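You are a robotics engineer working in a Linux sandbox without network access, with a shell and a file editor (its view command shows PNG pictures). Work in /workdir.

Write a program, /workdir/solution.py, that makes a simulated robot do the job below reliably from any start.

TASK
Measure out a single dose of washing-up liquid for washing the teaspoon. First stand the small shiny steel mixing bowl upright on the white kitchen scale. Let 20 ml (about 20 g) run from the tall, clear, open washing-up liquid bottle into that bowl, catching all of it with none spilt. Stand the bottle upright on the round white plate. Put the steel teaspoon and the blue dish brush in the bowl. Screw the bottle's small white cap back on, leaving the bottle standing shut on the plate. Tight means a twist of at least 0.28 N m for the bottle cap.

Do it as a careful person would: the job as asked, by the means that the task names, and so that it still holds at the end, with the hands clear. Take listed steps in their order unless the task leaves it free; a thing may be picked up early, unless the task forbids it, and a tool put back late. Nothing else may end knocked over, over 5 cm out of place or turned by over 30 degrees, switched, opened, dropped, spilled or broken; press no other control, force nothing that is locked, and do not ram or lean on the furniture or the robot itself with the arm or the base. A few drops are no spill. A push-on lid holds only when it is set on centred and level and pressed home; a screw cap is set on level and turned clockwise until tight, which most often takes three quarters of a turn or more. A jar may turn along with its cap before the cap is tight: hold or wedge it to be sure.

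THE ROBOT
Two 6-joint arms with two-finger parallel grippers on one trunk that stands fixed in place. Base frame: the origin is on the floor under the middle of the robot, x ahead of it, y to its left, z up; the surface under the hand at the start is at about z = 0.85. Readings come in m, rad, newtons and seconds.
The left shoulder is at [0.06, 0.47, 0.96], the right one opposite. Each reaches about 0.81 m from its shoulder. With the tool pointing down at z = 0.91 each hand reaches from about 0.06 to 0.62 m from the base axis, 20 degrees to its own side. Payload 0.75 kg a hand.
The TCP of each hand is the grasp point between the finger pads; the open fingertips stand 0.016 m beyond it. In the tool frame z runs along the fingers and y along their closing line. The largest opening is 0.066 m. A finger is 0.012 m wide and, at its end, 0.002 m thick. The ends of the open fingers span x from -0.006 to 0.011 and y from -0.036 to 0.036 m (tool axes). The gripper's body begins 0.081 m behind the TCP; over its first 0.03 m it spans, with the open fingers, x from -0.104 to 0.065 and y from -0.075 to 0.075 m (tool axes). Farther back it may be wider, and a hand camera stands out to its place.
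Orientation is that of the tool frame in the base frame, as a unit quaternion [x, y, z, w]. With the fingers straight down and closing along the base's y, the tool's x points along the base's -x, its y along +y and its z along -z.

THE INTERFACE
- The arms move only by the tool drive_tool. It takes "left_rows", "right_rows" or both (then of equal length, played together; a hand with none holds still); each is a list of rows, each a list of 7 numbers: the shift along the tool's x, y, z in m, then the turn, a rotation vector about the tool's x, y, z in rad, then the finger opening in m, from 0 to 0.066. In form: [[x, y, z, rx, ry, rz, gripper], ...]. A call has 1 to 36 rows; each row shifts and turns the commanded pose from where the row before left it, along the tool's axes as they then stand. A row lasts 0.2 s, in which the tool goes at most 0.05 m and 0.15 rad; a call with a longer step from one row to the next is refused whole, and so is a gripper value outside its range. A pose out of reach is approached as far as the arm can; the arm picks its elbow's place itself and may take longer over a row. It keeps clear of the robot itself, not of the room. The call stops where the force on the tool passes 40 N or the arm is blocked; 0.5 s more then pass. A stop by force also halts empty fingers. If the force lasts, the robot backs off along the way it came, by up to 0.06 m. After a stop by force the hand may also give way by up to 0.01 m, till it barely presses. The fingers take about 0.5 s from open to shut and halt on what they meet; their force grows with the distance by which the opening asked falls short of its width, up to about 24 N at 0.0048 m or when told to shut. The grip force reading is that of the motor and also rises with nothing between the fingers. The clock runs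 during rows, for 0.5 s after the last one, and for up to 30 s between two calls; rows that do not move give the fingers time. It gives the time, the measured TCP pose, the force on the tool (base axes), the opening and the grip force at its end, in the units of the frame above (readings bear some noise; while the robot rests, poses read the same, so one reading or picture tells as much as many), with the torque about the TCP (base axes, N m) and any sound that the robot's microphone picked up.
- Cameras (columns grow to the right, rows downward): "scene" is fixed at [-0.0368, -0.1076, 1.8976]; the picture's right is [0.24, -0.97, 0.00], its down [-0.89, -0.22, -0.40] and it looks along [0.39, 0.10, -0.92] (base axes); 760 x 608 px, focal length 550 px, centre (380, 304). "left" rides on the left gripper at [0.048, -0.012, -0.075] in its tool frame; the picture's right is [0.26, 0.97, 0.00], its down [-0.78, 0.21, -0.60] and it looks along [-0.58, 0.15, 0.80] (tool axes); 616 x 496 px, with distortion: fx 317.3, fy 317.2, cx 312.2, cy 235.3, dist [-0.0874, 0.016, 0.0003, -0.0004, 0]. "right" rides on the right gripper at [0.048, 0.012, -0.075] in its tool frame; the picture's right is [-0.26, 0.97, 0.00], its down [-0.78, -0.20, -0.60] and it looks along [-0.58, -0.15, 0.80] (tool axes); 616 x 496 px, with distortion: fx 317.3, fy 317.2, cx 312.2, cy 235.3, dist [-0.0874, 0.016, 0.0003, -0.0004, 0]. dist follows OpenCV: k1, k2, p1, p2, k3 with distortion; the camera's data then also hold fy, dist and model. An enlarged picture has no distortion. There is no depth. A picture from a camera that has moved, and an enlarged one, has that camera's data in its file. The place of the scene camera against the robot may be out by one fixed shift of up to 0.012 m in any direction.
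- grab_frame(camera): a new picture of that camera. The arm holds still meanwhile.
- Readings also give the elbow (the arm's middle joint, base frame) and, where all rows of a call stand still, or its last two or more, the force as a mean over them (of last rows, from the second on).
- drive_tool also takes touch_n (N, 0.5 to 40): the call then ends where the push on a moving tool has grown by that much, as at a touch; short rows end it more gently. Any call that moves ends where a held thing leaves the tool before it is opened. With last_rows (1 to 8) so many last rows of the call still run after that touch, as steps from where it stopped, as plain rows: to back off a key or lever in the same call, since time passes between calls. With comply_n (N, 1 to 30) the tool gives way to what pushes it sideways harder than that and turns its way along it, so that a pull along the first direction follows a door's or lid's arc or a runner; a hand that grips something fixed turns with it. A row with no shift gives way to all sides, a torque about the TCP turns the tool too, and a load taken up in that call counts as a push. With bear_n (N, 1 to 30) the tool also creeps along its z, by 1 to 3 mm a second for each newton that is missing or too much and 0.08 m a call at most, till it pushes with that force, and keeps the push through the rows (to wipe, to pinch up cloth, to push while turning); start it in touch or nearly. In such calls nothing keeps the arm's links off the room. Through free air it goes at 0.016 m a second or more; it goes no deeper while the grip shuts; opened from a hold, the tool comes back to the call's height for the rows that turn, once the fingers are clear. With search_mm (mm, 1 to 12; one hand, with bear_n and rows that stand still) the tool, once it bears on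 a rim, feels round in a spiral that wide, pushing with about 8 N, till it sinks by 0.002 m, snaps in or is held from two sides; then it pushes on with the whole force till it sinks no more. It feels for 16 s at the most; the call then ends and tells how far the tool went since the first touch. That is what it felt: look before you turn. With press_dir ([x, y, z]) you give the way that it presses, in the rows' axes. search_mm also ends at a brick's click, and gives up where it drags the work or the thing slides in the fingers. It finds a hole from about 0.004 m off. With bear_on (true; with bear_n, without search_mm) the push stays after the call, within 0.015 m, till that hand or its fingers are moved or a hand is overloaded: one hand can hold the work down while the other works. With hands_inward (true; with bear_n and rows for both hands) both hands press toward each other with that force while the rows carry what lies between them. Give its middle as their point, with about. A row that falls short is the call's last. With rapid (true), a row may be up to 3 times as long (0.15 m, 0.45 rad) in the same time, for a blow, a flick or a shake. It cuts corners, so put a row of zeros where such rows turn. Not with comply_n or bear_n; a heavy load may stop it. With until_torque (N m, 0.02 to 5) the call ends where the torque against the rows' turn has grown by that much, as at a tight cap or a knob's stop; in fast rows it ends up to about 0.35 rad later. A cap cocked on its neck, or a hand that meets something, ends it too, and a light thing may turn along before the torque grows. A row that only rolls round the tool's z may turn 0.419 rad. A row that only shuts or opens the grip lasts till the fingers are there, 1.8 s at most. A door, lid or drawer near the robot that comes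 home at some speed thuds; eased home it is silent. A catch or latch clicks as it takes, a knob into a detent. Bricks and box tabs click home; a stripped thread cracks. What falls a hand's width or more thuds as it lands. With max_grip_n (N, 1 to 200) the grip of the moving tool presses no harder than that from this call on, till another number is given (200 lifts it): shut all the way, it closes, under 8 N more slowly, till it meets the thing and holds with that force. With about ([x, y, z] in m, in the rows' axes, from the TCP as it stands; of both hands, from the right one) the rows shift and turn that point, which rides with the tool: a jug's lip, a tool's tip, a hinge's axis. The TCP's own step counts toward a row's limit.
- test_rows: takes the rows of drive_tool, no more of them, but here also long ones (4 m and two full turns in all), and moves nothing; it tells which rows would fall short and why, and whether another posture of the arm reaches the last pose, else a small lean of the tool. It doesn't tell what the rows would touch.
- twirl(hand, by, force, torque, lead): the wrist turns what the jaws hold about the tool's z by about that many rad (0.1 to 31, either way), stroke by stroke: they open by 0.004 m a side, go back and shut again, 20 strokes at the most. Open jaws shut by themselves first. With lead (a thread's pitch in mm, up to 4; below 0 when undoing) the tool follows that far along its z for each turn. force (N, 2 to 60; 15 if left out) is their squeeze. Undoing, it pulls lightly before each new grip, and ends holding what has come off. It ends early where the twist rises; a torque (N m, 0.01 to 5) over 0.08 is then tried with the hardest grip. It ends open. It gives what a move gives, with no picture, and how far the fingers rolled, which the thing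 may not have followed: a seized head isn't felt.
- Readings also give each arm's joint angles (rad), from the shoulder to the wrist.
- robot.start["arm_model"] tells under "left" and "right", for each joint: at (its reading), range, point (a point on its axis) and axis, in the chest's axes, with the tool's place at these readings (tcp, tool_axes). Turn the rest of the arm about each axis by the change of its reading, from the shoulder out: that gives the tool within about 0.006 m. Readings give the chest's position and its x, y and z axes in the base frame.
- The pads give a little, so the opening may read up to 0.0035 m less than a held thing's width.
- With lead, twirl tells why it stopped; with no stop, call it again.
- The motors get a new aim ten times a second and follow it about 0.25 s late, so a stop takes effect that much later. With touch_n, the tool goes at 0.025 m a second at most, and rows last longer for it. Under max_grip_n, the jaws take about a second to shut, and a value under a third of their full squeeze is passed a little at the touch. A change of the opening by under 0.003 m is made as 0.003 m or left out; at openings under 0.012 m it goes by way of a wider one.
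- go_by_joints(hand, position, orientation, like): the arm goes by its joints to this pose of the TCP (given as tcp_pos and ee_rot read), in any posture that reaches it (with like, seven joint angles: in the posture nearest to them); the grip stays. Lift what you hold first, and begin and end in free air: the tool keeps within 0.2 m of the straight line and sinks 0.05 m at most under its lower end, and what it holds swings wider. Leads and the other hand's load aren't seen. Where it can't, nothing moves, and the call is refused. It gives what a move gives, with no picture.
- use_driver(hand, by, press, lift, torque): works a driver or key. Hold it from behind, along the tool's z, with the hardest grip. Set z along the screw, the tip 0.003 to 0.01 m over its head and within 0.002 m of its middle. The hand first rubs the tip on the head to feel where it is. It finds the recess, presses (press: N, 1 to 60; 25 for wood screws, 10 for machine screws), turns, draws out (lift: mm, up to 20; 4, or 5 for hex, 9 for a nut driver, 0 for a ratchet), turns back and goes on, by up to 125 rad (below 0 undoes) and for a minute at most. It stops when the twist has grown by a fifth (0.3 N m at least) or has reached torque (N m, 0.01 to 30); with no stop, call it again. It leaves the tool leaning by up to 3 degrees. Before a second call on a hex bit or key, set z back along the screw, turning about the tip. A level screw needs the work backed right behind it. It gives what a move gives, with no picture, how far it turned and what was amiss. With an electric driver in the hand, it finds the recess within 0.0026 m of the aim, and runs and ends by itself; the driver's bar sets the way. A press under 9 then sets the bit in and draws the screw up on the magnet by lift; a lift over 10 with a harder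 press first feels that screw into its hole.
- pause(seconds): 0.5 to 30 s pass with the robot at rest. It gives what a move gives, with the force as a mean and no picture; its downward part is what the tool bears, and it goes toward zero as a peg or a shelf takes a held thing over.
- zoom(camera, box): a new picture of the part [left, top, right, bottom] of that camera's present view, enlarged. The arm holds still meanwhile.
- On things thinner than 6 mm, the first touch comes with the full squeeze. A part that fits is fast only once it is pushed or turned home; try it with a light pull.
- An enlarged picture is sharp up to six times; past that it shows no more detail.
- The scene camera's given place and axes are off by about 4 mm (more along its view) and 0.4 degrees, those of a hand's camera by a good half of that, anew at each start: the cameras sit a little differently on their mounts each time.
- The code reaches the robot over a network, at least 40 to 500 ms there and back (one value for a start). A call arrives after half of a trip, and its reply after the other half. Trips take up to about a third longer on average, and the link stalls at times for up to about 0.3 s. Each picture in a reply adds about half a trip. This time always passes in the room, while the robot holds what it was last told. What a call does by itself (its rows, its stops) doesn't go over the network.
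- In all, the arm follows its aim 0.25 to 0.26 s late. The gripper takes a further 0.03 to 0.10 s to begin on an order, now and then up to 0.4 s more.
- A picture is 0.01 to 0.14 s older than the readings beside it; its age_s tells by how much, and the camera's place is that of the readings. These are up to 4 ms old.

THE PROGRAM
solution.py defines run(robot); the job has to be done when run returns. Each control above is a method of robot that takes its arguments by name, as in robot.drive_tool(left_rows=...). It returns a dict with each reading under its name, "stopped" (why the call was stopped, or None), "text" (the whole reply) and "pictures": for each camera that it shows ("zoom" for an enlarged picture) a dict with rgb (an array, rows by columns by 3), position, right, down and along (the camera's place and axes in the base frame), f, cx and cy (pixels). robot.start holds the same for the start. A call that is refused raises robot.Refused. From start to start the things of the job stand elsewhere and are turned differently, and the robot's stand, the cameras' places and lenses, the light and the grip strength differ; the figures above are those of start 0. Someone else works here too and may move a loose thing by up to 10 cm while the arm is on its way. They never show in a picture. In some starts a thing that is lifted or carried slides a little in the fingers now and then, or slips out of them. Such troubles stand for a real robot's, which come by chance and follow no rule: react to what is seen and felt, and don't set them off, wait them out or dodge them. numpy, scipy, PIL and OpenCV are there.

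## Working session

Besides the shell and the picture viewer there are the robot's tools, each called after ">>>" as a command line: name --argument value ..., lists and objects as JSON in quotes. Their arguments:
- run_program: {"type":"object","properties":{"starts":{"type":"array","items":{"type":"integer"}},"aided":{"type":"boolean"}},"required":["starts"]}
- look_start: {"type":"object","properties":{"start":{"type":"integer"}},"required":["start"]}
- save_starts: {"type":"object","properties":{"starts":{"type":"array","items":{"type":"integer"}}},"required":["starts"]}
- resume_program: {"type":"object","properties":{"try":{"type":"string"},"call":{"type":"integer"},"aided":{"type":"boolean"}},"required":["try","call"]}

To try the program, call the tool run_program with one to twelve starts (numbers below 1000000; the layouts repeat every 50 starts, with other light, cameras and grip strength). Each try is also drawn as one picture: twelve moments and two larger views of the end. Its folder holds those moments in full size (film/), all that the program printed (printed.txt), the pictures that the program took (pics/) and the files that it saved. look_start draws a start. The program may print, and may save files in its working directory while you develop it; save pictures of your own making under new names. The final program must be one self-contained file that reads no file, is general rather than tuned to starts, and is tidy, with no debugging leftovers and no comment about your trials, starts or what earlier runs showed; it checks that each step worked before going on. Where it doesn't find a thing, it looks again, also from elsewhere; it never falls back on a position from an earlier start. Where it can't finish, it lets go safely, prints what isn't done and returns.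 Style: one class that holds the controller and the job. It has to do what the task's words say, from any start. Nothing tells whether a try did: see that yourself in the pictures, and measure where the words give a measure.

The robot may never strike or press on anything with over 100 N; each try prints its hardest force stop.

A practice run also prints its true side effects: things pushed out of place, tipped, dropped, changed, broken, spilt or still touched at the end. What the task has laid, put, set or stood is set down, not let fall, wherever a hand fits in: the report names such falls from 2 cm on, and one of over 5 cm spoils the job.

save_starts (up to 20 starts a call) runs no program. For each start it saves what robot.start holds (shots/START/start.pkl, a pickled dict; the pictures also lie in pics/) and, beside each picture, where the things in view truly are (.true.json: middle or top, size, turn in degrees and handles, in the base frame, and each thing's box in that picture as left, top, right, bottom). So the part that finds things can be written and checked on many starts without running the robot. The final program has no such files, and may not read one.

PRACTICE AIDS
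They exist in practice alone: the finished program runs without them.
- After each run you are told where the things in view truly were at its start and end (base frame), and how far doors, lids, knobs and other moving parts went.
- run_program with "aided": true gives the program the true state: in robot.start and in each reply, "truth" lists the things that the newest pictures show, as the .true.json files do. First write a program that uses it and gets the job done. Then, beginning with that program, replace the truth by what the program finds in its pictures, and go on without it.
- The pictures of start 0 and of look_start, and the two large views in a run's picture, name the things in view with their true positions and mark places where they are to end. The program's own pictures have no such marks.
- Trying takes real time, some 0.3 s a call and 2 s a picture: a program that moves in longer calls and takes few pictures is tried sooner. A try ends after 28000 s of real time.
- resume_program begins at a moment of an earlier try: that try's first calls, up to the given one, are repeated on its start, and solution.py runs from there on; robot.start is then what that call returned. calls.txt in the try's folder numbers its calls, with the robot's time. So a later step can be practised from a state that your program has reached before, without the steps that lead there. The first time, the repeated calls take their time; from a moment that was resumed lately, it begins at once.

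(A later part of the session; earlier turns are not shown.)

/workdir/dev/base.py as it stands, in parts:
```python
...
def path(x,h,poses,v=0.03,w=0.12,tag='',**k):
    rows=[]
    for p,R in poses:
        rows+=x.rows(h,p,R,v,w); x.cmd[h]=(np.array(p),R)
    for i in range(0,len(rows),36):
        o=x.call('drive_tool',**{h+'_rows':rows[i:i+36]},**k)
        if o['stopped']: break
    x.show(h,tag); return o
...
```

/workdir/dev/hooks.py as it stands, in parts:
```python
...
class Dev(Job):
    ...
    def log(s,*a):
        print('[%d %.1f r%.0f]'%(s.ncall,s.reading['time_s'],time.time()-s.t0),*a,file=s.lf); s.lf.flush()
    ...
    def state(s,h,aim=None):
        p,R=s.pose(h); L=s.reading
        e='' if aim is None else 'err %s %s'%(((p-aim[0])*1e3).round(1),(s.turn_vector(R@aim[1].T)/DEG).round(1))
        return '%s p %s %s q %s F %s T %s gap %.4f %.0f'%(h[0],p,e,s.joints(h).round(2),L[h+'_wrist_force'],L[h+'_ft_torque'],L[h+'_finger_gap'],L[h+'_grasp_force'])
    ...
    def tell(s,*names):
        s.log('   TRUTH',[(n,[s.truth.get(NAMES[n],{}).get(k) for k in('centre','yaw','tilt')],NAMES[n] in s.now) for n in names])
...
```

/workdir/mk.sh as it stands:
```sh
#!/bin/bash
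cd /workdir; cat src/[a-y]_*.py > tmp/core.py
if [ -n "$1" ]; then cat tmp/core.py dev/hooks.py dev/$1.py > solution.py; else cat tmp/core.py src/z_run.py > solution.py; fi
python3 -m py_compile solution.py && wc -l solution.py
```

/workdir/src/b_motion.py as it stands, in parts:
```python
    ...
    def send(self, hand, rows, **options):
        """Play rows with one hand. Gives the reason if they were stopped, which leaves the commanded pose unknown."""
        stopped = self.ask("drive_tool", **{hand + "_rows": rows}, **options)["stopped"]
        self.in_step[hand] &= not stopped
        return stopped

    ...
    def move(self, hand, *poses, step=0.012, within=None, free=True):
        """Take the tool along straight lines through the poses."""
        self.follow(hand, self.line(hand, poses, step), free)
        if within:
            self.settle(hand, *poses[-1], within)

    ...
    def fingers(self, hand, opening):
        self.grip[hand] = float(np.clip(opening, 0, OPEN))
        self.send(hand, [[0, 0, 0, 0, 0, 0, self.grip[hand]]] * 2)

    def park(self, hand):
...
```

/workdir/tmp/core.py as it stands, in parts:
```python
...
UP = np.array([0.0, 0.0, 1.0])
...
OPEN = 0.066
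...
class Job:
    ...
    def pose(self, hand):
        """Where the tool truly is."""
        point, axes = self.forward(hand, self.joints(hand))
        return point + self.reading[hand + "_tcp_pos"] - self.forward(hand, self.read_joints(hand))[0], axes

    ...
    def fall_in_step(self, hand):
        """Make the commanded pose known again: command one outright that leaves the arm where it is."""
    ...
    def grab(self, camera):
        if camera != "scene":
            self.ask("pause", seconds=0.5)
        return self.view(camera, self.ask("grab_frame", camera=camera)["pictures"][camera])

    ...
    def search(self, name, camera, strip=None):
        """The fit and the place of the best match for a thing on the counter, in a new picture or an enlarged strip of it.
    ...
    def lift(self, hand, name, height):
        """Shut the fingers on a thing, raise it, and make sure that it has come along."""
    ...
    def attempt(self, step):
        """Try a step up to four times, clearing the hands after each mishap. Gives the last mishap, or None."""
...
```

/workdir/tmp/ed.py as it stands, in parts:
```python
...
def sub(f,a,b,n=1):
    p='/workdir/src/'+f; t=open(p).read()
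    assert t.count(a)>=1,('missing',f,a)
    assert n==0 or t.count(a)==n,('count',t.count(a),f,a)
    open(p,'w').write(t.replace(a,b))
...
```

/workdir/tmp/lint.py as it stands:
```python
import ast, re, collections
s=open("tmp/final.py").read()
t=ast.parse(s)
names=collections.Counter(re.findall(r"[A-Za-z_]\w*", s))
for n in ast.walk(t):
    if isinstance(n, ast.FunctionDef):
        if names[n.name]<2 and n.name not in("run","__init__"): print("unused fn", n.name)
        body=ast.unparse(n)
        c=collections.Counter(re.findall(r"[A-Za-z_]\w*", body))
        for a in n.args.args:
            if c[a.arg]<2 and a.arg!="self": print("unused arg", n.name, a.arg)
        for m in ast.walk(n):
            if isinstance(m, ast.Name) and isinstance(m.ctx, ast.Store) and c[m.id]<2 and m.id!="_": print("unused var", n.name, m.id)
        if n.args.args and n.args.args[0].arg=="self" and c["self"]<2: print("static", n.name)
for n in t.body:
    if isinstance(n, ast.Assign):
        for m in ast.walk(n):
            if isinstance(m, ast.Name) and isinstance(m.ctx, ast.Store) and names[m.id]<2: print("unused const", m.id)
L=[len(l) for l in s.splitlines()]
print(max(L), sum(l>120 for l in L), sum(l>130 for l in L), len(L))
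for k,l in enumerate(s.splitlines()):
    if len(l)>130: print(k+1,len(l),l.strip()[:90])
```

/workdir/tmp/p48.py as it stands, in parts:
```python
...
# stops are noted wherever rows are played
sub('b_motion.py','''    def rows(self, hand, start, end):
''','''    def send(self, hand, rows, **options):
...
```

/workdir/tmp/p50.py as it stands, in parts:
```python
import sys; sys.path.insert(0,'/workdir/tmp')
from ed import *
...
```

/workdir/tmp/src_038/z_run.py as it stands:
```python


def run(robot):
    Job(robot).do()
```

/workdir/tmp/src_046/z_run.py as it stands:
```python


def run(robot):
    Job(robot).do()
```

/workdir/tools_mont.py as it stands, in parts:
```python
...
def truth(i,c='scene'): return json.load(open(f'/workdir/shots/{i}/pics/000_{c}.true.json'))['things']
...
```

```bash
cd /workdir && grep -v "^ \|^Trace\|^Runtime\|^$" runs/053_start224/log.txt | sed 's/ q \[.*gap/ gap/' | cut -c1-130 | tail -24; cat > dev/x19.py <<'EOF'
def run(robot):
    s=Dev(robot,'047_start224/state_survey'); s.ncall=55
    s.skip=0; print(s.attempt(s.stand_bowl)); s.grab('scene'); s.tell('bowl'); print(s.truth['steel mixing bowl'],s.notes)
EOF
./mk.sh x19
```

```text
[81 139.5 r5] LOCATE bowl scene fit 0.78 OK [ 0.6021  0.199   0.85   -0.    ] moved 0.7 off [-4.9  8. ]  v081_scene.pkl 1.8s
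[82 139.5 r7] LOCATE scale scene fit 0.76 OK [ 0.5629  0.0659  0.85   -0.005 ] moved 1.0 off [-5.1 -4.1]  v082_scene.pkl 1.7s
[82 139.5 r7]   choose cost 0.00 best 0.00 126 q [0.46 0.34 1.37 0.   1.22 1.57] room 0.014 0.1s
[84 147.9 r18]   drive 23 l p [0.5027 0.2509 0.9847] err [ 0.3  2.1 -2. ] [-0.2  0.3  0.4] gap 0.0498 0
[86 149.1 r21] LOCATE bowl left fit 0.58 OK [ 0.6021  0.199   0.85   -0.    ] moved 0.0 off [-4.9  8. ]  v086_left.pkl 0.1s
[87 151.3 r24]   drive 6 l p [0.5133 0.2439 0.9289] err [-0.2  0.7  0.9] [-0.1 -0.1 -0.3] gap 0.0498 0
[88 153.1 r26]   fingers 0 l p [0.5133 0.2429 0.928 ]  gap 0.0110 30
[89 154.8 r27]   drive 5 l p [0.5103 0.244  0.9745] err [-3.   0.1 -9.4] [ 0.7  1.3 -0.2] gap 0.0104 30
[89 154.8 r27]   choose cost 0.00 best 0.00 39 q [0.47 0.39 1.32 0.   1.24 1.56] room 0.026 0.0s
[90 157.5 r30]   drive 10 l p [0.472  0.1124 0.9779] err [-2.1  1.5 -4. ] [0.3 1.1 0.1] gap 0.0104 30
[91 158.6 r31]   drive 2 l p [0.4729 0.1111 0.9614] err [-1.2  0.2 -3.4] [0.3 0.1 0.1] gap 0.0104 30
[92 159.4 r31]   drive 1 l p [0.4724 0.1114 0.9633] err [-1.8  1.1 -1.3] [ 0.4  0.3 -0.1] gap 0.0104 30
[93 160.3 r32]   drive 1 l p [0.4716 0.1106 0.9606] err [-1.2 -0.4  0.3] [-0.2  0.1 -0.4] gap 0.0104 30
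[94 161.2 r33]   drive 1 l p [0.4723 0.1104 0.9599] err [-0.7 -0.6  2.5] [-0.1  0.1 -0.4] gap 0.0104 30
[95 162.0 r34]   drive 1 l p [0.4733 0.1099 0.9586] err [-0.1 -1.   4.1] [-0.4 -0.3 -0.4] gap 0.0104 30
[96 162.9 r35]   drive 1 l p [0.4738 0.1095 0.956 ] err [ 0.2 -1.5  4.4] [-0.4 -0.4 -0.5] gap 0.0104 30
[97 163.8 r36]   drive 1 l p [0.4731 0.109  0.9524] err [-0.8 -1.9  3.7] [-0.3 -0.3 -0.6] gap 0.0106 30
[98 164.6 r37]   drive 1 l p [0.4732 0.1088 0.9523] err [-1.  -2.1  6.5] [-0.4 -0.3 -0.4] gap 0.0106 30
[99 166.7 r38]   fingers 0.0456 l p [0.4733 0.1087 0.9523]  gap 0.0454 0
[100 168.6 r39]   drive 6 l p [0.4623 0.1139 1.0072] err [ 0.3 -0.5 -3.8] [ 0.2  0.3 -0.2] gap 0.0454 0
[101 174.7 r43]   drive 27 l p [0.2026 0.6311 1.1598] err [ 2.6  1.1 -0.2] [ 0.5 -0.1 -0.5] gap 0.0454 0
[102 174.7 r43] LOCATE bowl scene fit 0.39 ok [ 0.5567  0.0435  0.868  -0.0068] moved 19.9 off [-5.3 -2.5]  v102_scene.pkl 0.9s
[102 174.7 r43] SAVED stand_bowl at call 102
[103 174.7 r44]    TRUTH [('bowl', [[0.562, 0.046, 0.918], -81.0, 0], True)]
1815 solution.py
```

>>> resume_program --try "047_start224" --call 55 --aided true

```text
start 224: the program ran to its end; ended at 179 s after 56 calls; force stops 0; side effects: none; picture: runs/054_start224/film.png
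truly, at the start (base frame, m): steel mixing bowl middle [0.51, 0.28, 0.9], turned -90.0 degrees; kitchen scale pan top [0.568, 0.07, 0.868], turned -90.0 degrees; washing-up liquid bottle middle [0.593, -0.101, 0.997], turned 143.0 degrees; side plate middle [0.394, -0.283, 0.86], turned -18.0 degrees; teaspoon middle [0.341, -0.024, 0.857], turned -154.0 degrees; dish brush middle [0.331, 0.161, 0.87], turned -94.0 degrees; wire brush middle [0.595, 0.419, 0.87], turned -86.0 degrees; faceted glass middle [0.62, -0.61, 0.895], turned -90.0 degrees
truly, at the end (base frame, m): steel mixing bowl middle [0.569, 0.067, 0.918], turned -94.0 degrees; kitchen scale pan top [0.568, 0.07, 0.868], turned -90.0 degrees; washing-up liquid bottle middle [0.593, -0.101, 0.997], turned 143.0 degrees; side plate middle [0.394, -0.283, 0.86], turned -18.0 degrees; teaspoon middle [0.341, -0.024, 0.857], turned -154.0 degrees; dish brush middle [0.331, 0.161, 0.87], turned -94.0 degrees
truly, parts that move: kitchen scale tare button slides from 0 (shut) to 2 (open) mm: -0 at the start, -0 to -0 on the way, -0 at the end; left hot plate heat dial turns from 210 (shut) to 0 (open) degrees: 210 at the start, 210 to 210 on the way, 210 at the end; right hot plate heat dial turns from 210 (shut) to 0 (open) degrees: 210 at the start, 210 to 210 on the way, 210 at the end
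None
{'name': 'steel mixing bowl', 'centre': [0.569, 0.067, 0.918], 'size': [0.208, 0.205, 0.1], 'yaw': -94.0, 'tilt': 0, 'foot_top_z': [0.868, 0.968]} ['stand_bowl@64:the bowl has slid in the fingers']
```

```bash
cd /workdir && grep "SAVED" runs/047_start223/log.txt | cut -c1-80; cat > dev/x20.py <<'EOF'
def run(robot):
    s=Dev(robot,'047_start223/state_stand_bottle'); s.ncall=221
    s.skip=0; print(s.attempt(s.put_spoon_in)); print(s.weight,s.notes)
EOF
./mk.sh x20
```

```text
[55 83.9 r174] SAVED survey at call 55
[81 140.8 r208] SAVED stand_bowl at call 81
[120 203.7 r256] SAVED prepare at call 120
[197 326.5 r624] SAVED dose at call 197
[221 360.9 r662] SAVED stand_bottle at call 221
[253 417.6 r716] SAVED put_spoon_in at call 253
[281 467.3 r770] SAVED put_brush_in at call 281
[284 467.3 r775] SAVED bring_plate_near at call 284
[385 608.8 r979] SAVED shut_bottle at call 385
[386 608.8 r980] SAVED return_plate at call 386
1815 solution.py
```

>>> resume_program --try "047_start223" --call 221 --aided true

```text
start 223: the program ran to its end; ended at 416 s after 31 calls; force stops 0; side effects: none; picture: runs/055_start223/film.png
truly, at the start (base frame, m): steel mixing bowl middle [0.51, 0.38, 0.9], turned -90.0 degrees; kitchen scale pan top [0.568, 0.17, 0.868], turned -90.0 degrees; washing-up liquid bottle middle [0.529, -0.047, 0.997], turned -98.0 degrees; side plate middle [0.395, -0.211, 0.86], turned -92.0 degrees; teaspoon middle [0.341, -0.016, 0.857], turned 2.0 degrees; dish brush middle [0.35, 0.33, 0.87], turned -90.0 degrees; wire brush middle [0.595, 0.519, 0.87], turned -86.0 degrees; faceted glass middle [0.62, -0.51, 0.895], turned -90.0 degrees
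truly, at the end (base frame, m): steel mixing bowl middle [0.572, 0.177, 0.918], turned -84.0 degrees; kitchen scale pan top [0.568, 0.17, 0.868], turned -90.0 degrees; washing-up liquid bottle middle [0.376, -0.22, 1.003], turned 119.0 degrees; side plate middle [0.376, -0.217, 0.86], turned -87.0 degrees; teaspoon middle [0.56, 0.175, 0.899], turned -2.0 degrees; dish brush middle [0.35, 0.33, 0.87], turned -90.0 degrees
truly, parts that move: kitchen scale tare button slides from 0 (shut) to 2 (open) mm: -0 at the start, -0 to -0 on the way, -0 at the end; left hot plate heat dial turns from 210 (shut) to 0 (open) degrees: 210 at the start, 210 to 210 on the way, 210 at the end; spray bottle trigger turns from 0 (shut) to 20 (open) degrees: -0 at the start, -0 to -0 on the way, -0 at the end; right hot plate heat dial turns from 210 (shut) to 0 (open) degrees: 210 at the start, 210 to 210 on the way, 210 at the end; kettle switch turns from 0 (shut) to 14 (open) degrees: 0 at the start, 0 to 0 on the way, 0 at the end; kettle lid turns from 0 (shut) to 82 (open) degrees: -0 at the start, -0 to -0 on the way, -0 at the end; timer dial turns from 0 (shut) to 355 (open) degrees: 0 at the start, 0 to 0 on the way, 0 at the end
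None
215 []
```

```bash
cd /workdir && grep -v "^ \|^Trace\|^Runtime\|^$" runs/055_start223/log.txt | sed 's/ q \[.*F /F /' | cut -c1-170 | tail -26
```

```text
[226 372.3 r8] LOCATE spoon left fit 0.52 OK [ 0.3366 -0.0188  0.85    0.0386] moved 0.6 off [-4.4 -2.8] 0.2 v226_left.pkl 0.1s
[227 374.6 r10]   drive 5 l p [ 0.2906 -0.0223  0.8819] err [-0.4 -1.8  1. ] [-0.4 -0.2  0.2]F [2.1, -3.7, 5.0] T [0.28, 0.08, 0.18] gap 0.0248 0
[228 375.6 r10]   drive 1 l p [ 0.291  -0.0213  0.8804] err [ 0.1 -0.8  1.5] [ 0.1 -0.4 -0.3]F [0.8, -5.5, 5.4] T [0.26, 0.15, 0.22] gap 0.0248 0
[229 376.5 r11]   drive 1 l p [ 0.2902 -0.0209  0.8768] err [-0.7  0.8 -0.3] [-0.1 -0.1  0. ]F [1.3, -3.8, 5.6] T [0.28, 0.09, 0.19] gap 0.0248 0
[230 377.4 r11]   drive 1 l p [ 0.2902 -0.0211  0.8742] err [-0.7  0.5 -0.1] [-0.1 -0.2 -0. ]F [1.3, -2.7, 6.5] T [0.27, 0.07, 0.2] gap 0.0248 0
[231 378.4 r12]   drive 1 l p [ 0.2902 -0.0206  0.872 ] err [-0.7  0.9  0.5] [-0.1 -0.2 -0.1]F [1.1, -3.2, 5.7] T [0.31, 0.09, 0.19] gap 0.0248 0
[232 379.3 r13]   drive 1 l p [ 0.2898 -0.0209  0.8689] err [-1.1  0.4  0.2] [-0.1 -0.2  0. ]F [2.3, -3.7, 6.2] T [0.29, 0.04, 0.22] gap 0.0248 0
[233 380.2 r13]   drive 1 l p [ 0.2888 -0.021   0.8662] err [-2.1  0.2  0.2] [-0.1 -0.1  0. ]F [-0.9, 0.9, 4.8] T [0.2, -0.08, 0.06] gap 0.0248 0
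[234 381.1 r14]   drive 1 l p [ 0.2889 -0.0213  0.8639] err [-2.  -0.3  0.7] [-0.  -0.1  0. ]F [0.7, -5.5, 9.7] T [0.4, 0.08, 0.22] gap 0.0251 0
[235 382.1 r15]   drive 1 l p [ 0.2889 -0.0215  0.8639] err [-2.  -0.6  3.5] [ 0.1 -0.4 -0.1]F [0.1, -5.4, 9.6] T [0.43, 0.07, 0.25] gap 0.0254 1
[236 383.0 r15]   drive 1 l p [ 0.2889 -0.0218  0.8639] err [-2.  -1.1  6.3] [ 0.  -0.5 -0.1]F [-1.1, -4.9, 12.4] T [0.54, 0.08, 0.3] gap 0.0260 2
[237 384.3 r16]   fingers 0 l p [ 0.2894 -0.0216  0.8638] F [-2.7, 4.0, 10.0] T [0.43, -0.07, 0.24] gap 0.0074 24
[238 386.1 r18]   drive 5 l p [ 0.2917 -0.0199  0.9149] err [ 2.8  1.9 -4. ] [ 0.7 -0.8  0. ]F [0.1, 0.1, -8.9] T [-0.27, -0.08, -0.12] gap 0.0074 24
[238 386.1 r18]   choose cost 2.55 best 2.39 9410 q [ 0.63  0.42  1.18 -0.14  1.35 -2.49] room 0.017 0.4s
[239 391.3 r23]   drive 19 l p [0.4892 0.1833 1.0054] err [-3.4 -3.2 -3.6] [ 0.9  0.2 -0.4]F [16.8, -13.4, 2.6] T [-0.22, -0.26, -0.06] gap 0.0074 24
[240 391.3 r24] LOCATE bowl scene fit 0.64 OK [ 0.5671  0.1719  0.868  -0.004 ] moved 0.0 off [-4.9 -5.1]  v240_scene.pkl 1.0s
[241 394.3 r26]   drive 9 l p [0.518  0.1684 0.949 ] err [-0.5 -2.8  5. ] [-0.3 -0.3 -0.2]F [-17.4, 11.7, -2.6] T [0.27, 0.26, 0.02] gap 0.0074 24
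[242 395.2 r27]   drive 1 l p [0.5192 0.1699 0.9433] err [ 0.  -1.7 -1. ] [-0.3 -0.2 -0. ]F [4.6, -4.4, 5.8] T [0.14, 0.35, -0.02] gap 0.0074 24
[243 396.5 r28]   drive 3 l p [0.5188 0.171  0.9311] err [ 0.3 -0.2  2.1] [-0.3 -0.3  0.4]F [1.5, -2.7, 6.7] T [0.16, 0.37, 0.04] gap 0.0074 24
[244 398.7 r30]   fingers 0.0234 l p [0.5195 0.1721 0.931 ] F [3.5, -2.2, 1.2] T [0.03, 0.12, 0.0] gap 0.0232 0
[245 401.0 r31]   drive 8 l p [0.4911 0.1875 1.0074] err [-1.5  1.  -1.6] [ 0.7  0.1 -0.2]F [2.5, -1.4, -6.5] T [-0.13, -0.34, -0.01] gap 0.0232 0
[245 401.0 r31]   choose cost 0.00 best 0.00 4 q [ 0.64 -0.18  1.89  0.01  1.26 -0.04] room 0.122 0.0s
[246 405.4 r34]   drive 18 l p [0.3311 0.2691 1.0277] err [ 0.2  0.7 -0.3] [ 0.3 -0.4 -0.1]F [10.5, -8.7, 3.8] T [0.27, 0.26, 0.01] gap 0.0657 0
[251 410.1 r39] WEIGH 215 q6 0.02
[252 416.2 r43]   drive 25 l p [0.2012 0.6278 1.1553] err [ 1.2 -2.2 -4.7] [-1.1 -0.   0. ]F [2.0, 0.2, -7.4] T [0.15, -0.26, -0.04] gap 0.0657 0
[252 416.2 r43] SAVED put_spoon_in at call 252
```

```bash
cd /workdir && cat > dev/x20.py <<'EOF'
def run(robot):
    s=Dev(robot,'047_start223/state_stand_bottle'); s.ncall=237
    s.grip['left']=0; s.in_step['left']=False; s.log(s.state('left'))
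    p,R=s.pose('left'); s.fall_in_step('left'); s.log(s.state('left')); s.lift('left','spoon',0.055); s.grab('scene'); s.tell('spoon')
EOF
./mk.sh x20
```

```text
1816 solution.py
```

>>> resume_program --try "047_start223" --call 237 --aided true

```text
start 223: the program ran to its end; ended at 389 s after 4 calls; force stops 1, the hardest at 40 N; side effects: teaspoon is still touched; picture: runs/056_start223/film.png
truly, at the start (base frame, m): steel mixing bowl middle [0.51, 0.38, 0.9], turned -90.0 degrees; kitchen scale pan top [0.568, 0.17, 0.868], turned -90.0 degrees; washing-up liquid bottle middle [0.529, -0.047, 0.997], turned -98.0 degrees; side plate middle [0.395, -0.211, 0.86], turned -92.0 degrees; teaspoon middle [0.341, -0.016, 0.857], turned 2.0 degrees; dish brush middle [0.35, 0.33, 0.87], turned -90.0 degrees; wire brush middle [0.595, 0.519, 0.87], turned -86.0 degrees; faceted glass middle [0.62, -0.51, 0.895], turned -90.0 degrees
truly, at the end (base frame, m): steel mixing bowl middle [0.572, 0.177, 0.918], turned -84.0 degrees; kitchen scale pan top [0.568, 0.17, 0.868], turned -90.0 degrees; washing-up liquid bottle middle [0.376, -0.22, 1.003], turned 119.0 degrees; side plate middle [0.376, -0.217, 0.86], turned -87.0 degrees; teaspoon middle [0.34, -0.017, 0.908], turned 1.0 degrees; dish brush middle [0.35, 0.33, 0.87], turned -90.0 degrees; kitchen scale tare button middle [0.464, 0.115, 0.869], slid to -0.0 (shut 0.0, open 0.002); kitchen scale middle [0.55, 0.17, 0.859], turned -90.0 degrees; bottle cap middle [0.579, -0.301, 0.872], turned -106.0 degrees; darkened flat skewer middle [0.672, -0.189, 0.851], turned -90.0 degrees; darkened flat skewer middle [0.693, -0.183, 0.851], turned -90.0 degrees; left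 hot plate heat dial middle [0.733, -0.055, 0.893], turned to 210.0 degrees (shut 210.0, open 0.0)
truly, parts that move: kitchen scale tare button slides from 0 (shut) to 2 (open) mm: -0 at the start, -0 to -0 on the way, -0 at the end; left hot plate heat dial turns from 210 (shut) to 0 (open) degrees: 210 at the start, 210 to 210 on the way, 210 at the end
```

```bash
cd /workdir && cat runs/056_start223/log.txt | sed 's/ q \[.*F /F /' | cut -c1-170 | tail -26; tail -5 runs/056_start223/calls.txt
```

```text
[237 384.2 r0] l p [ 0.2906 -0.0204  0.8639] F [-1.3, 7.9, -1.8] T [-0.27, 0.03, -0.19] gap 0.0074 24
[238 385.2 r1] l p [ 0.2902 -0.0199  0.8639] F [-0.2, 3.1, 0.8] T [0.29, -0.07, 0.19] gap 0.0084 1
[239 386.5 r2]   fingers 0 l p [ 0.2898 -0.0202  0.864 ] F [-0.1, -1.8, 0.8] T [0.31, -0.07, 0.16] gap 0.0074 24
[240 388.2 r3]   drive 5 l p [ 0.2889 -0.0198  0.9141] err [-1.3  0.1 -4.8] [ 0.5 -0.4 -0.5]F [2.3, 0.1, -9.7] T [-0.29, -0.08, -0.16] gap 0.0074 24
[241 388.2 r4]    TRUTH [('spoon', [[0.34, -0.016, 0.908], 1.0, 2], True)]
237 384.2 s drive_tool
238 385.2 s go_by_joints
239 386.5 s drive_tool
240 388.2 s drive_tool
241 388.4 s grab_frame
```

```bash
cd /workdir && cat > tmp/p51.py <<'EOF'
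import sys; sys.path.insert(0,'/workdir/tmp')
from ed import *
sub('b_motion.py','''        self.grip[hand] = float(np.clip(opening, 0, OPEN))
        self.send(hand, [[0, 0, 0, 0, 0, 0, self.grip[hand]]] * 2)
''','''        """Open or shut the fingers. A stop by force halts them, so after one they are told again."""
        self.grip[hand] = float(np.clip(opening, 0, OPEN))
        rows = [[0, 0, 0, 0, 0, 0, self.grip[hand]]] * 2
        if self.send(hand, rows):
            self.send(hand, rows)
''')
EOF
./py tmp/p51.py; cat > dev/x20.py <<'EOF'
def run(robot):
    s=Dev(robot,'047_start223/state_stand_bottle'); s.ncall=237
    s.grip['left']=0; s.in_step['left']=False; s.log(s.state('left')); s.fingers('left',0)
    p,R=s.pose('left'); s.fall_in_step('left'); s.log(s.state('left')); s.move('left',(p+0.055*UP,R),free=False); s.fall_in_step('left'); s.log(s.state('left')); s.grab('scene'); s.tell('spoon')
EOF
./mk.sh x20
```

```text
1819 solution.py
```

>>> resume_program --try "047_start223" --call 237 --aided true

```text
start 223: the program ran to its end; ended at 390 s after 5 calls; force stops 1, the hardest at 40 N; side effects: teaspoon is still touched; picture: runs/057_start223/film.png
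truly, at the start (base frame, m): steel mixing bowl middle [0.51, 0.38, 0.9], turned -90.0 degrees; kitchen scale pan top [0.568, 0.17, 0.868], turned -90.0 degrees; washing-up liquid bottle middle [0.529, -0.047, 0.997], turned -98.0 degrees; side plate middle [0.395, -0.211, 0.86], turned -92.0 degrees; teaspoon middle [0.341, -0.016, 0.857], turned 2.0 degrees; dish brush middle [0.35, 0.33, 0.87], turned -90.0 degrees; wire brush middle [0.595, 0.519, 0.87], turned -86.0 degrees; faceted glass middle [0.62, -0.51, 0.895], turned -90.0 degrees
truly, at the end (base frame, m): steel mixing bowl middle [0.572, 0.177, 0.918], turned -84.0 degrees; kitchen scale pan top [0.568, 0.17, 0.868], turned -90.0 degrees; washing-up liquid bottle middle [0.376, -0.22, 1.003], turned 119.0 degrees; side plate middle [0.376, -0.217, 0.86], turned -87.0 degrees; teaspoon middle [0.34, -0.016, 0.908], turned 2.0 degrees; dish brush middle [0.35, 0.33, 0.87], turned -90.0 degrees; kitchen scale tare button middle [0.464, 0.115, 0.869], slid to -0.0 (shut 0.0, open 0.002); kitchen scale middle [0.55, 0.17, 0.859], turned -90.0 degrees; bottle cap middle [0.579, -0.301, 0.872], turned -106.0 degrees; darkened flat skewer middle [0.672, -0.189, 0.851], turned -90.0 degrees; darkened flat skewer middle [0.693, -0.183, 0.851], turned -90.0 degrees; left hot plate heat dial middle [0.733, -0.055, 0.893], turned to 210.0 degrees (shut 210.0, open 0.0)
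truly, parts that move: kitchen scale tare button slides from 0 (shut) to 2 (open) mm: -0 at the start, -0 to -0 on the way, -0 at the end; left hot plate heat dial turns from 210 (shut) to 0 (open) degrees: 210 at the start, 210 to 210 on the way, 210 at the end
```

```bash
cd /workdir && cat runs/057_start223/log.txt | sed 's/ q \[.*F /F /' | cut -c1-170 | tail -26
```

```text
[237 384.2 r0] l p [ 0.2906 -0.0204  0.8639] F [-1.3, 7.9, -1.8] T [-0.27, 0.03, -0.19] gap 0.0074 24
[238 385.4 r1]   fingers 0 l p [ 0.2907 -0.0199  0.8641] F [-0.5, 0.9, 0.5] T [0.18, -0.04, 0.03] gap 0.0074 24
[239 386.4 r4] l p [ 0.2894 -0.0207  0.8638] F [-1.3, 5.9, -0.4] T [-0.1, -0.07, -0.09] gap 0.0074 24
[240 388.1 r5]   drive 5 l p [ 0.2897 -0.0195  0.9142] err [-1.   0.4 -4.9] [ 0.8 -0.2 -0.3]F [1.1, 0.8, -8.0] T [-0.26, -0.11, -0.17] gap 0.0074 24
[241 389.1 r6] l p [ 0.289  -0.02    0.9148] F [2.3, -7.5, 1.4] T [0.34, -0.03, 0.13] gap 0.0074 24
[242 389.1 r7]    TRUTH [('spoon', [[0.34, -0.016, 0.908], 2.0, 2], True)]
```

```bash
cd /workdir && cat > tmp/near.py <<'EOF'
import glob,re,collections
runs=[d for d in sorted(glob.glob('runs/0*_start*')) if 21<=int(d[5:8])<=47]
cnt=collections.Counter(); n=0; slides=[]
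for d in runs:
    try: L=open(d+'/log.txt').read().split('\n')
    except: continue
    if not any('STEP survey' in l for l in L[:3]) or not any('STEP dose' in l for l in L): continue
    n+=1; step=None; seen=set(); g0=None; tr=[]
    for l in L:
        m=re.search(r'STEP (\w+)',l)
        if m: step=m.group(1)
        if l.startswith('RuntimeError') or 'Refused:' in l: seen.add((step,l[:80]))
        m=re.search(r'(fingers \S+|drive \d+) r p \[ ?(\S+) +(\S+) +([^\] ]+).* gap (\S+)',l)
        if m and step in('dose','stand_bottle'):
            g=float(m.group(5))*1e3
            if m.group(1)=='fingers 0' and g>33.5 and g0 is None: g0=g; tr=[]; k=0; last=g
            elif m.group(1).startswith('fingers') and m.group(1)!='fingers 0':
                if g0 and tr: slides.append((d[5:],g0,tr))
                g0=None
            elif g0:
                k+=1
                if abs(g-last)>0.55: tr.append('%s#%d:%+.1f'%(step[:5],k,g-g0)); last=g
    for s in seen: cnt[s]+=1
print(n,'runs')
for s,c in cnt.most_common(): print(c,s)
for s in slides: print(*s)
EOF
./py tmp/near.py | cut -c1-170
```

```text
125 runs
8 ('put_spoon_in', "RuntimeError: the spoon isn't held")
7 ('dose', 'RuntimeError: the bottle has slid in the fingers')
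5 ('put_spoon_in', 'RuntimeError: the left arm has no way to do it')
5 ('put_brush_in', 'RuntimeError: the left arm was stopped in row 5 (left hand): the held thing left')
3 ('put_spoon_in', 'RuntimeError: the left arm was stopped in row 4 (left hand): the held thing left')
3 ('put_spoon_in', 'RuntimeError: the left arm was stopped in row 6 (left hand): the held thing left')
3 ('shut_bottle', 'RuntimeError: the right arm has no way to do it')
3 ('put_brush_in', 'RuntimeError: the left arm was stopped in row 6 (left hand): the held thing left')
2 ('put_brush_in', "RuntimeError: the bowl isn't to be seen")
2 ('put_spoon_in', 'RuntimeError: the dose has to come first')
2 ('put_brush_in', 'RuntimeError: the dose has to come first')
1 ('shut_bottle', "RuntimeError: the cap isn't held")
1 ('shut_bottle', "RuntimeError: the cap isn't to be seen")
1 ('stand_bottle', 'RuntimeError: the right arm has no way to do it')
1 ('stand_bottle', 'RuntimeError: the right arm was stopped in row 4 (right hand): the force on the ')
1 ('stand_bottle', "RuntimeError: the neck isn't held")
1 ('stand_bottle', "RuntimeError: the bottle doesn't stay where it is seen")
1 ('dose', "RuntimeError: the bottle doesn't stay where it is seen")
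1 ('shut_bottle', "RuntimeError: the bottle doesn't stay where it is seen")
1 ('put_spoon_in', "RuntimeError: the spoon isn't to be seen")
1 ('stand_bowl', "RuntimeError: the bowl isn't on the scale")
1 ('shut_bottle', "RuntimeError: the bottle's mouth isn't to be seen")
1 ('stand_bowl', "RuntimeError: the bowl isn't held")
1 ('put_spoon_in', 'RuntimeError: the left arm was stopped in row 1 (left hand): the held thing left')
1 ('put_spoon_in', 'RuntimeError: the left arm was stopped in row 5 (left hand): the held thing left')
1 ('dose', "RuntimeError: the bowl isn't to be seen")
1 ('stand_bowl', "RuntimeError: the bowl isn't to be seen")
021_start0 38.0 ['stand#24:-0.7']
021_start19 40.300000000000004 ['dose#24:-1.4']
021_start28 39.6 ['dose#22:-1.3', 'stand#25:-2.3']
022_start11 40.300000000000004 ['dose#1:-0.8']
022_start24 40.5 ['dose#1:-2.3', 'dose#20:-3.3', 'stand#30:-2.3', 'stand#31:-1.2', 'stand#32:+0.8', 'stand#39:+1.5']
022_start3 38.9 ['stand#24:-1.2']
023_start15 40.599999999999994 ['dose#1:-1.2']
023_start15 40.5 ['stand#43:-0.6']
023_start2 40.7 ['dose#3:-1.2']
023_start20 40.599999999999994 ['dose#7:-2.3']
023_start36 40.0 ['dose#7:-1.3']
024_start30 40.4 ['stand#28:-0.6']
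024_start31 39.699999999999996 ['dose#2:-1.7']
025_start37 39.6 ['dose#1:-0.9']
025_start37 39.6 ['dose#2:-1.5']
025_start53 39.6 ['dose#3:-0.9', 'dose#10:-1.8']
025_start88 40.2 ['dose#11:-1.0', 'stand#24:-2.4']
026_start105 40.300000000000004 ['dose#1:-1.2']
026_start110 39.4 ['dose#1:-1.0']
026_start110 38.800000000000004 ['dose#21:-0.7']
029_start115 40.599999999999994 ['dose#8:-2.4']
029_start118 39.9 ['dose#2:-1.9']
029_start128 38.800000000000004 ['dose#11:-1.0']
029_start138 40.0 ['dose#8:-1.2']
036_start105 40.7 ['dose#15:-1.2']
036_start107 40.5 ['stand#35:-2.1']
036_start128 39.5 ['dose#20:-0.7']
036_start22 40.300000000000004 ['dose#28:-0.6']
038_start153 37.8 ['stand#25:-0.6']
038_start168 40.4 ['dose#10:-1.5']
046_start207 40.5 ['dose#22:-1.2']
046_start208 40.599999999999994 ['dose#2:-1.6', 'dose#23:-2.9']
046_start213 40.300000000000004 ['dose#1:-0.8']
046_start217 40.599999999999994 ['stand#25:-0.6']
047_start225 40.4 ['dose#1:-0.8']
047_start226 39.300000000000004 ['dose#2:-0.9']
047_start232 40.5 ['dose#1:-1.0']
```

```bash
cd /workdir && grep -l "bowl isn't to be seen\|no way to do it\|cap isn't\|mouth isn't\|bowl isn't held\|bowl isn't on" runs/0[234]*_start*/log.txt | while read f; do d=$(dirname $f); echo "${d#runs/} | $(grep -h '^RuntimeError' $f | sort | uniq -c | sed 's/RuntimeError: the//' | cut -c6-50 | tr '\n' ';') | $(grep -c '^Not' $d/printed.txt) not done"; done
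```

```text
021_start18 |  3  left arm has no way to do it; | 1 not done
021_start19 |  1  bowl isn't to be seen; | 0 not done
021_start25 |  3  bowl isn't to be seen; | 1 not done
021_start28 |  1  cap isn't held; 2  cap isn't to be seen; | 1 not done
021_start8 |  3  left arm has no way to do it; | 1 not done
022_start24 |  3  left arm has no way to do it; 1  neck isn't held; 4  right arm has no way to do it; 1  right arm was stopped in row 4 (right han; | 3 not done
023_start21 |  2  left arm has no way to do it; 1  left arm was stopped in row 6 (left hand); 1  spoon isn't held; | 1 not done
023_start24 |  2  left arm has no way to do it; 1  spoon isn't held; 1  spoon isn't to be seen; | 1 not done
024_start6 |  2  right arm has no way to do it; | 0 not done
025_start56 |  1  bowl isn't on the scale; | 0 not done
029_start115 |  1  bottle's mouth isn't to be seen; | 0 not done
036_start138 |  1  bowl isn't held; | 0 not done
038_start183 |  4  right arm has no way to do it; | 1 not done
047_start224 |  8  bowl isn't to be seen; 8  dose has to come first; | 4 not done
```

```bash
cd /workdir && cat src/[a-z]_*.py > tmp/final.py; ./py tmp/lint.py; rm -rf tmp/src_058; cp -r src tmp/src_058; ./mk.sh x8
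```

```text
130 69 0 1727
1817 solution.py
```

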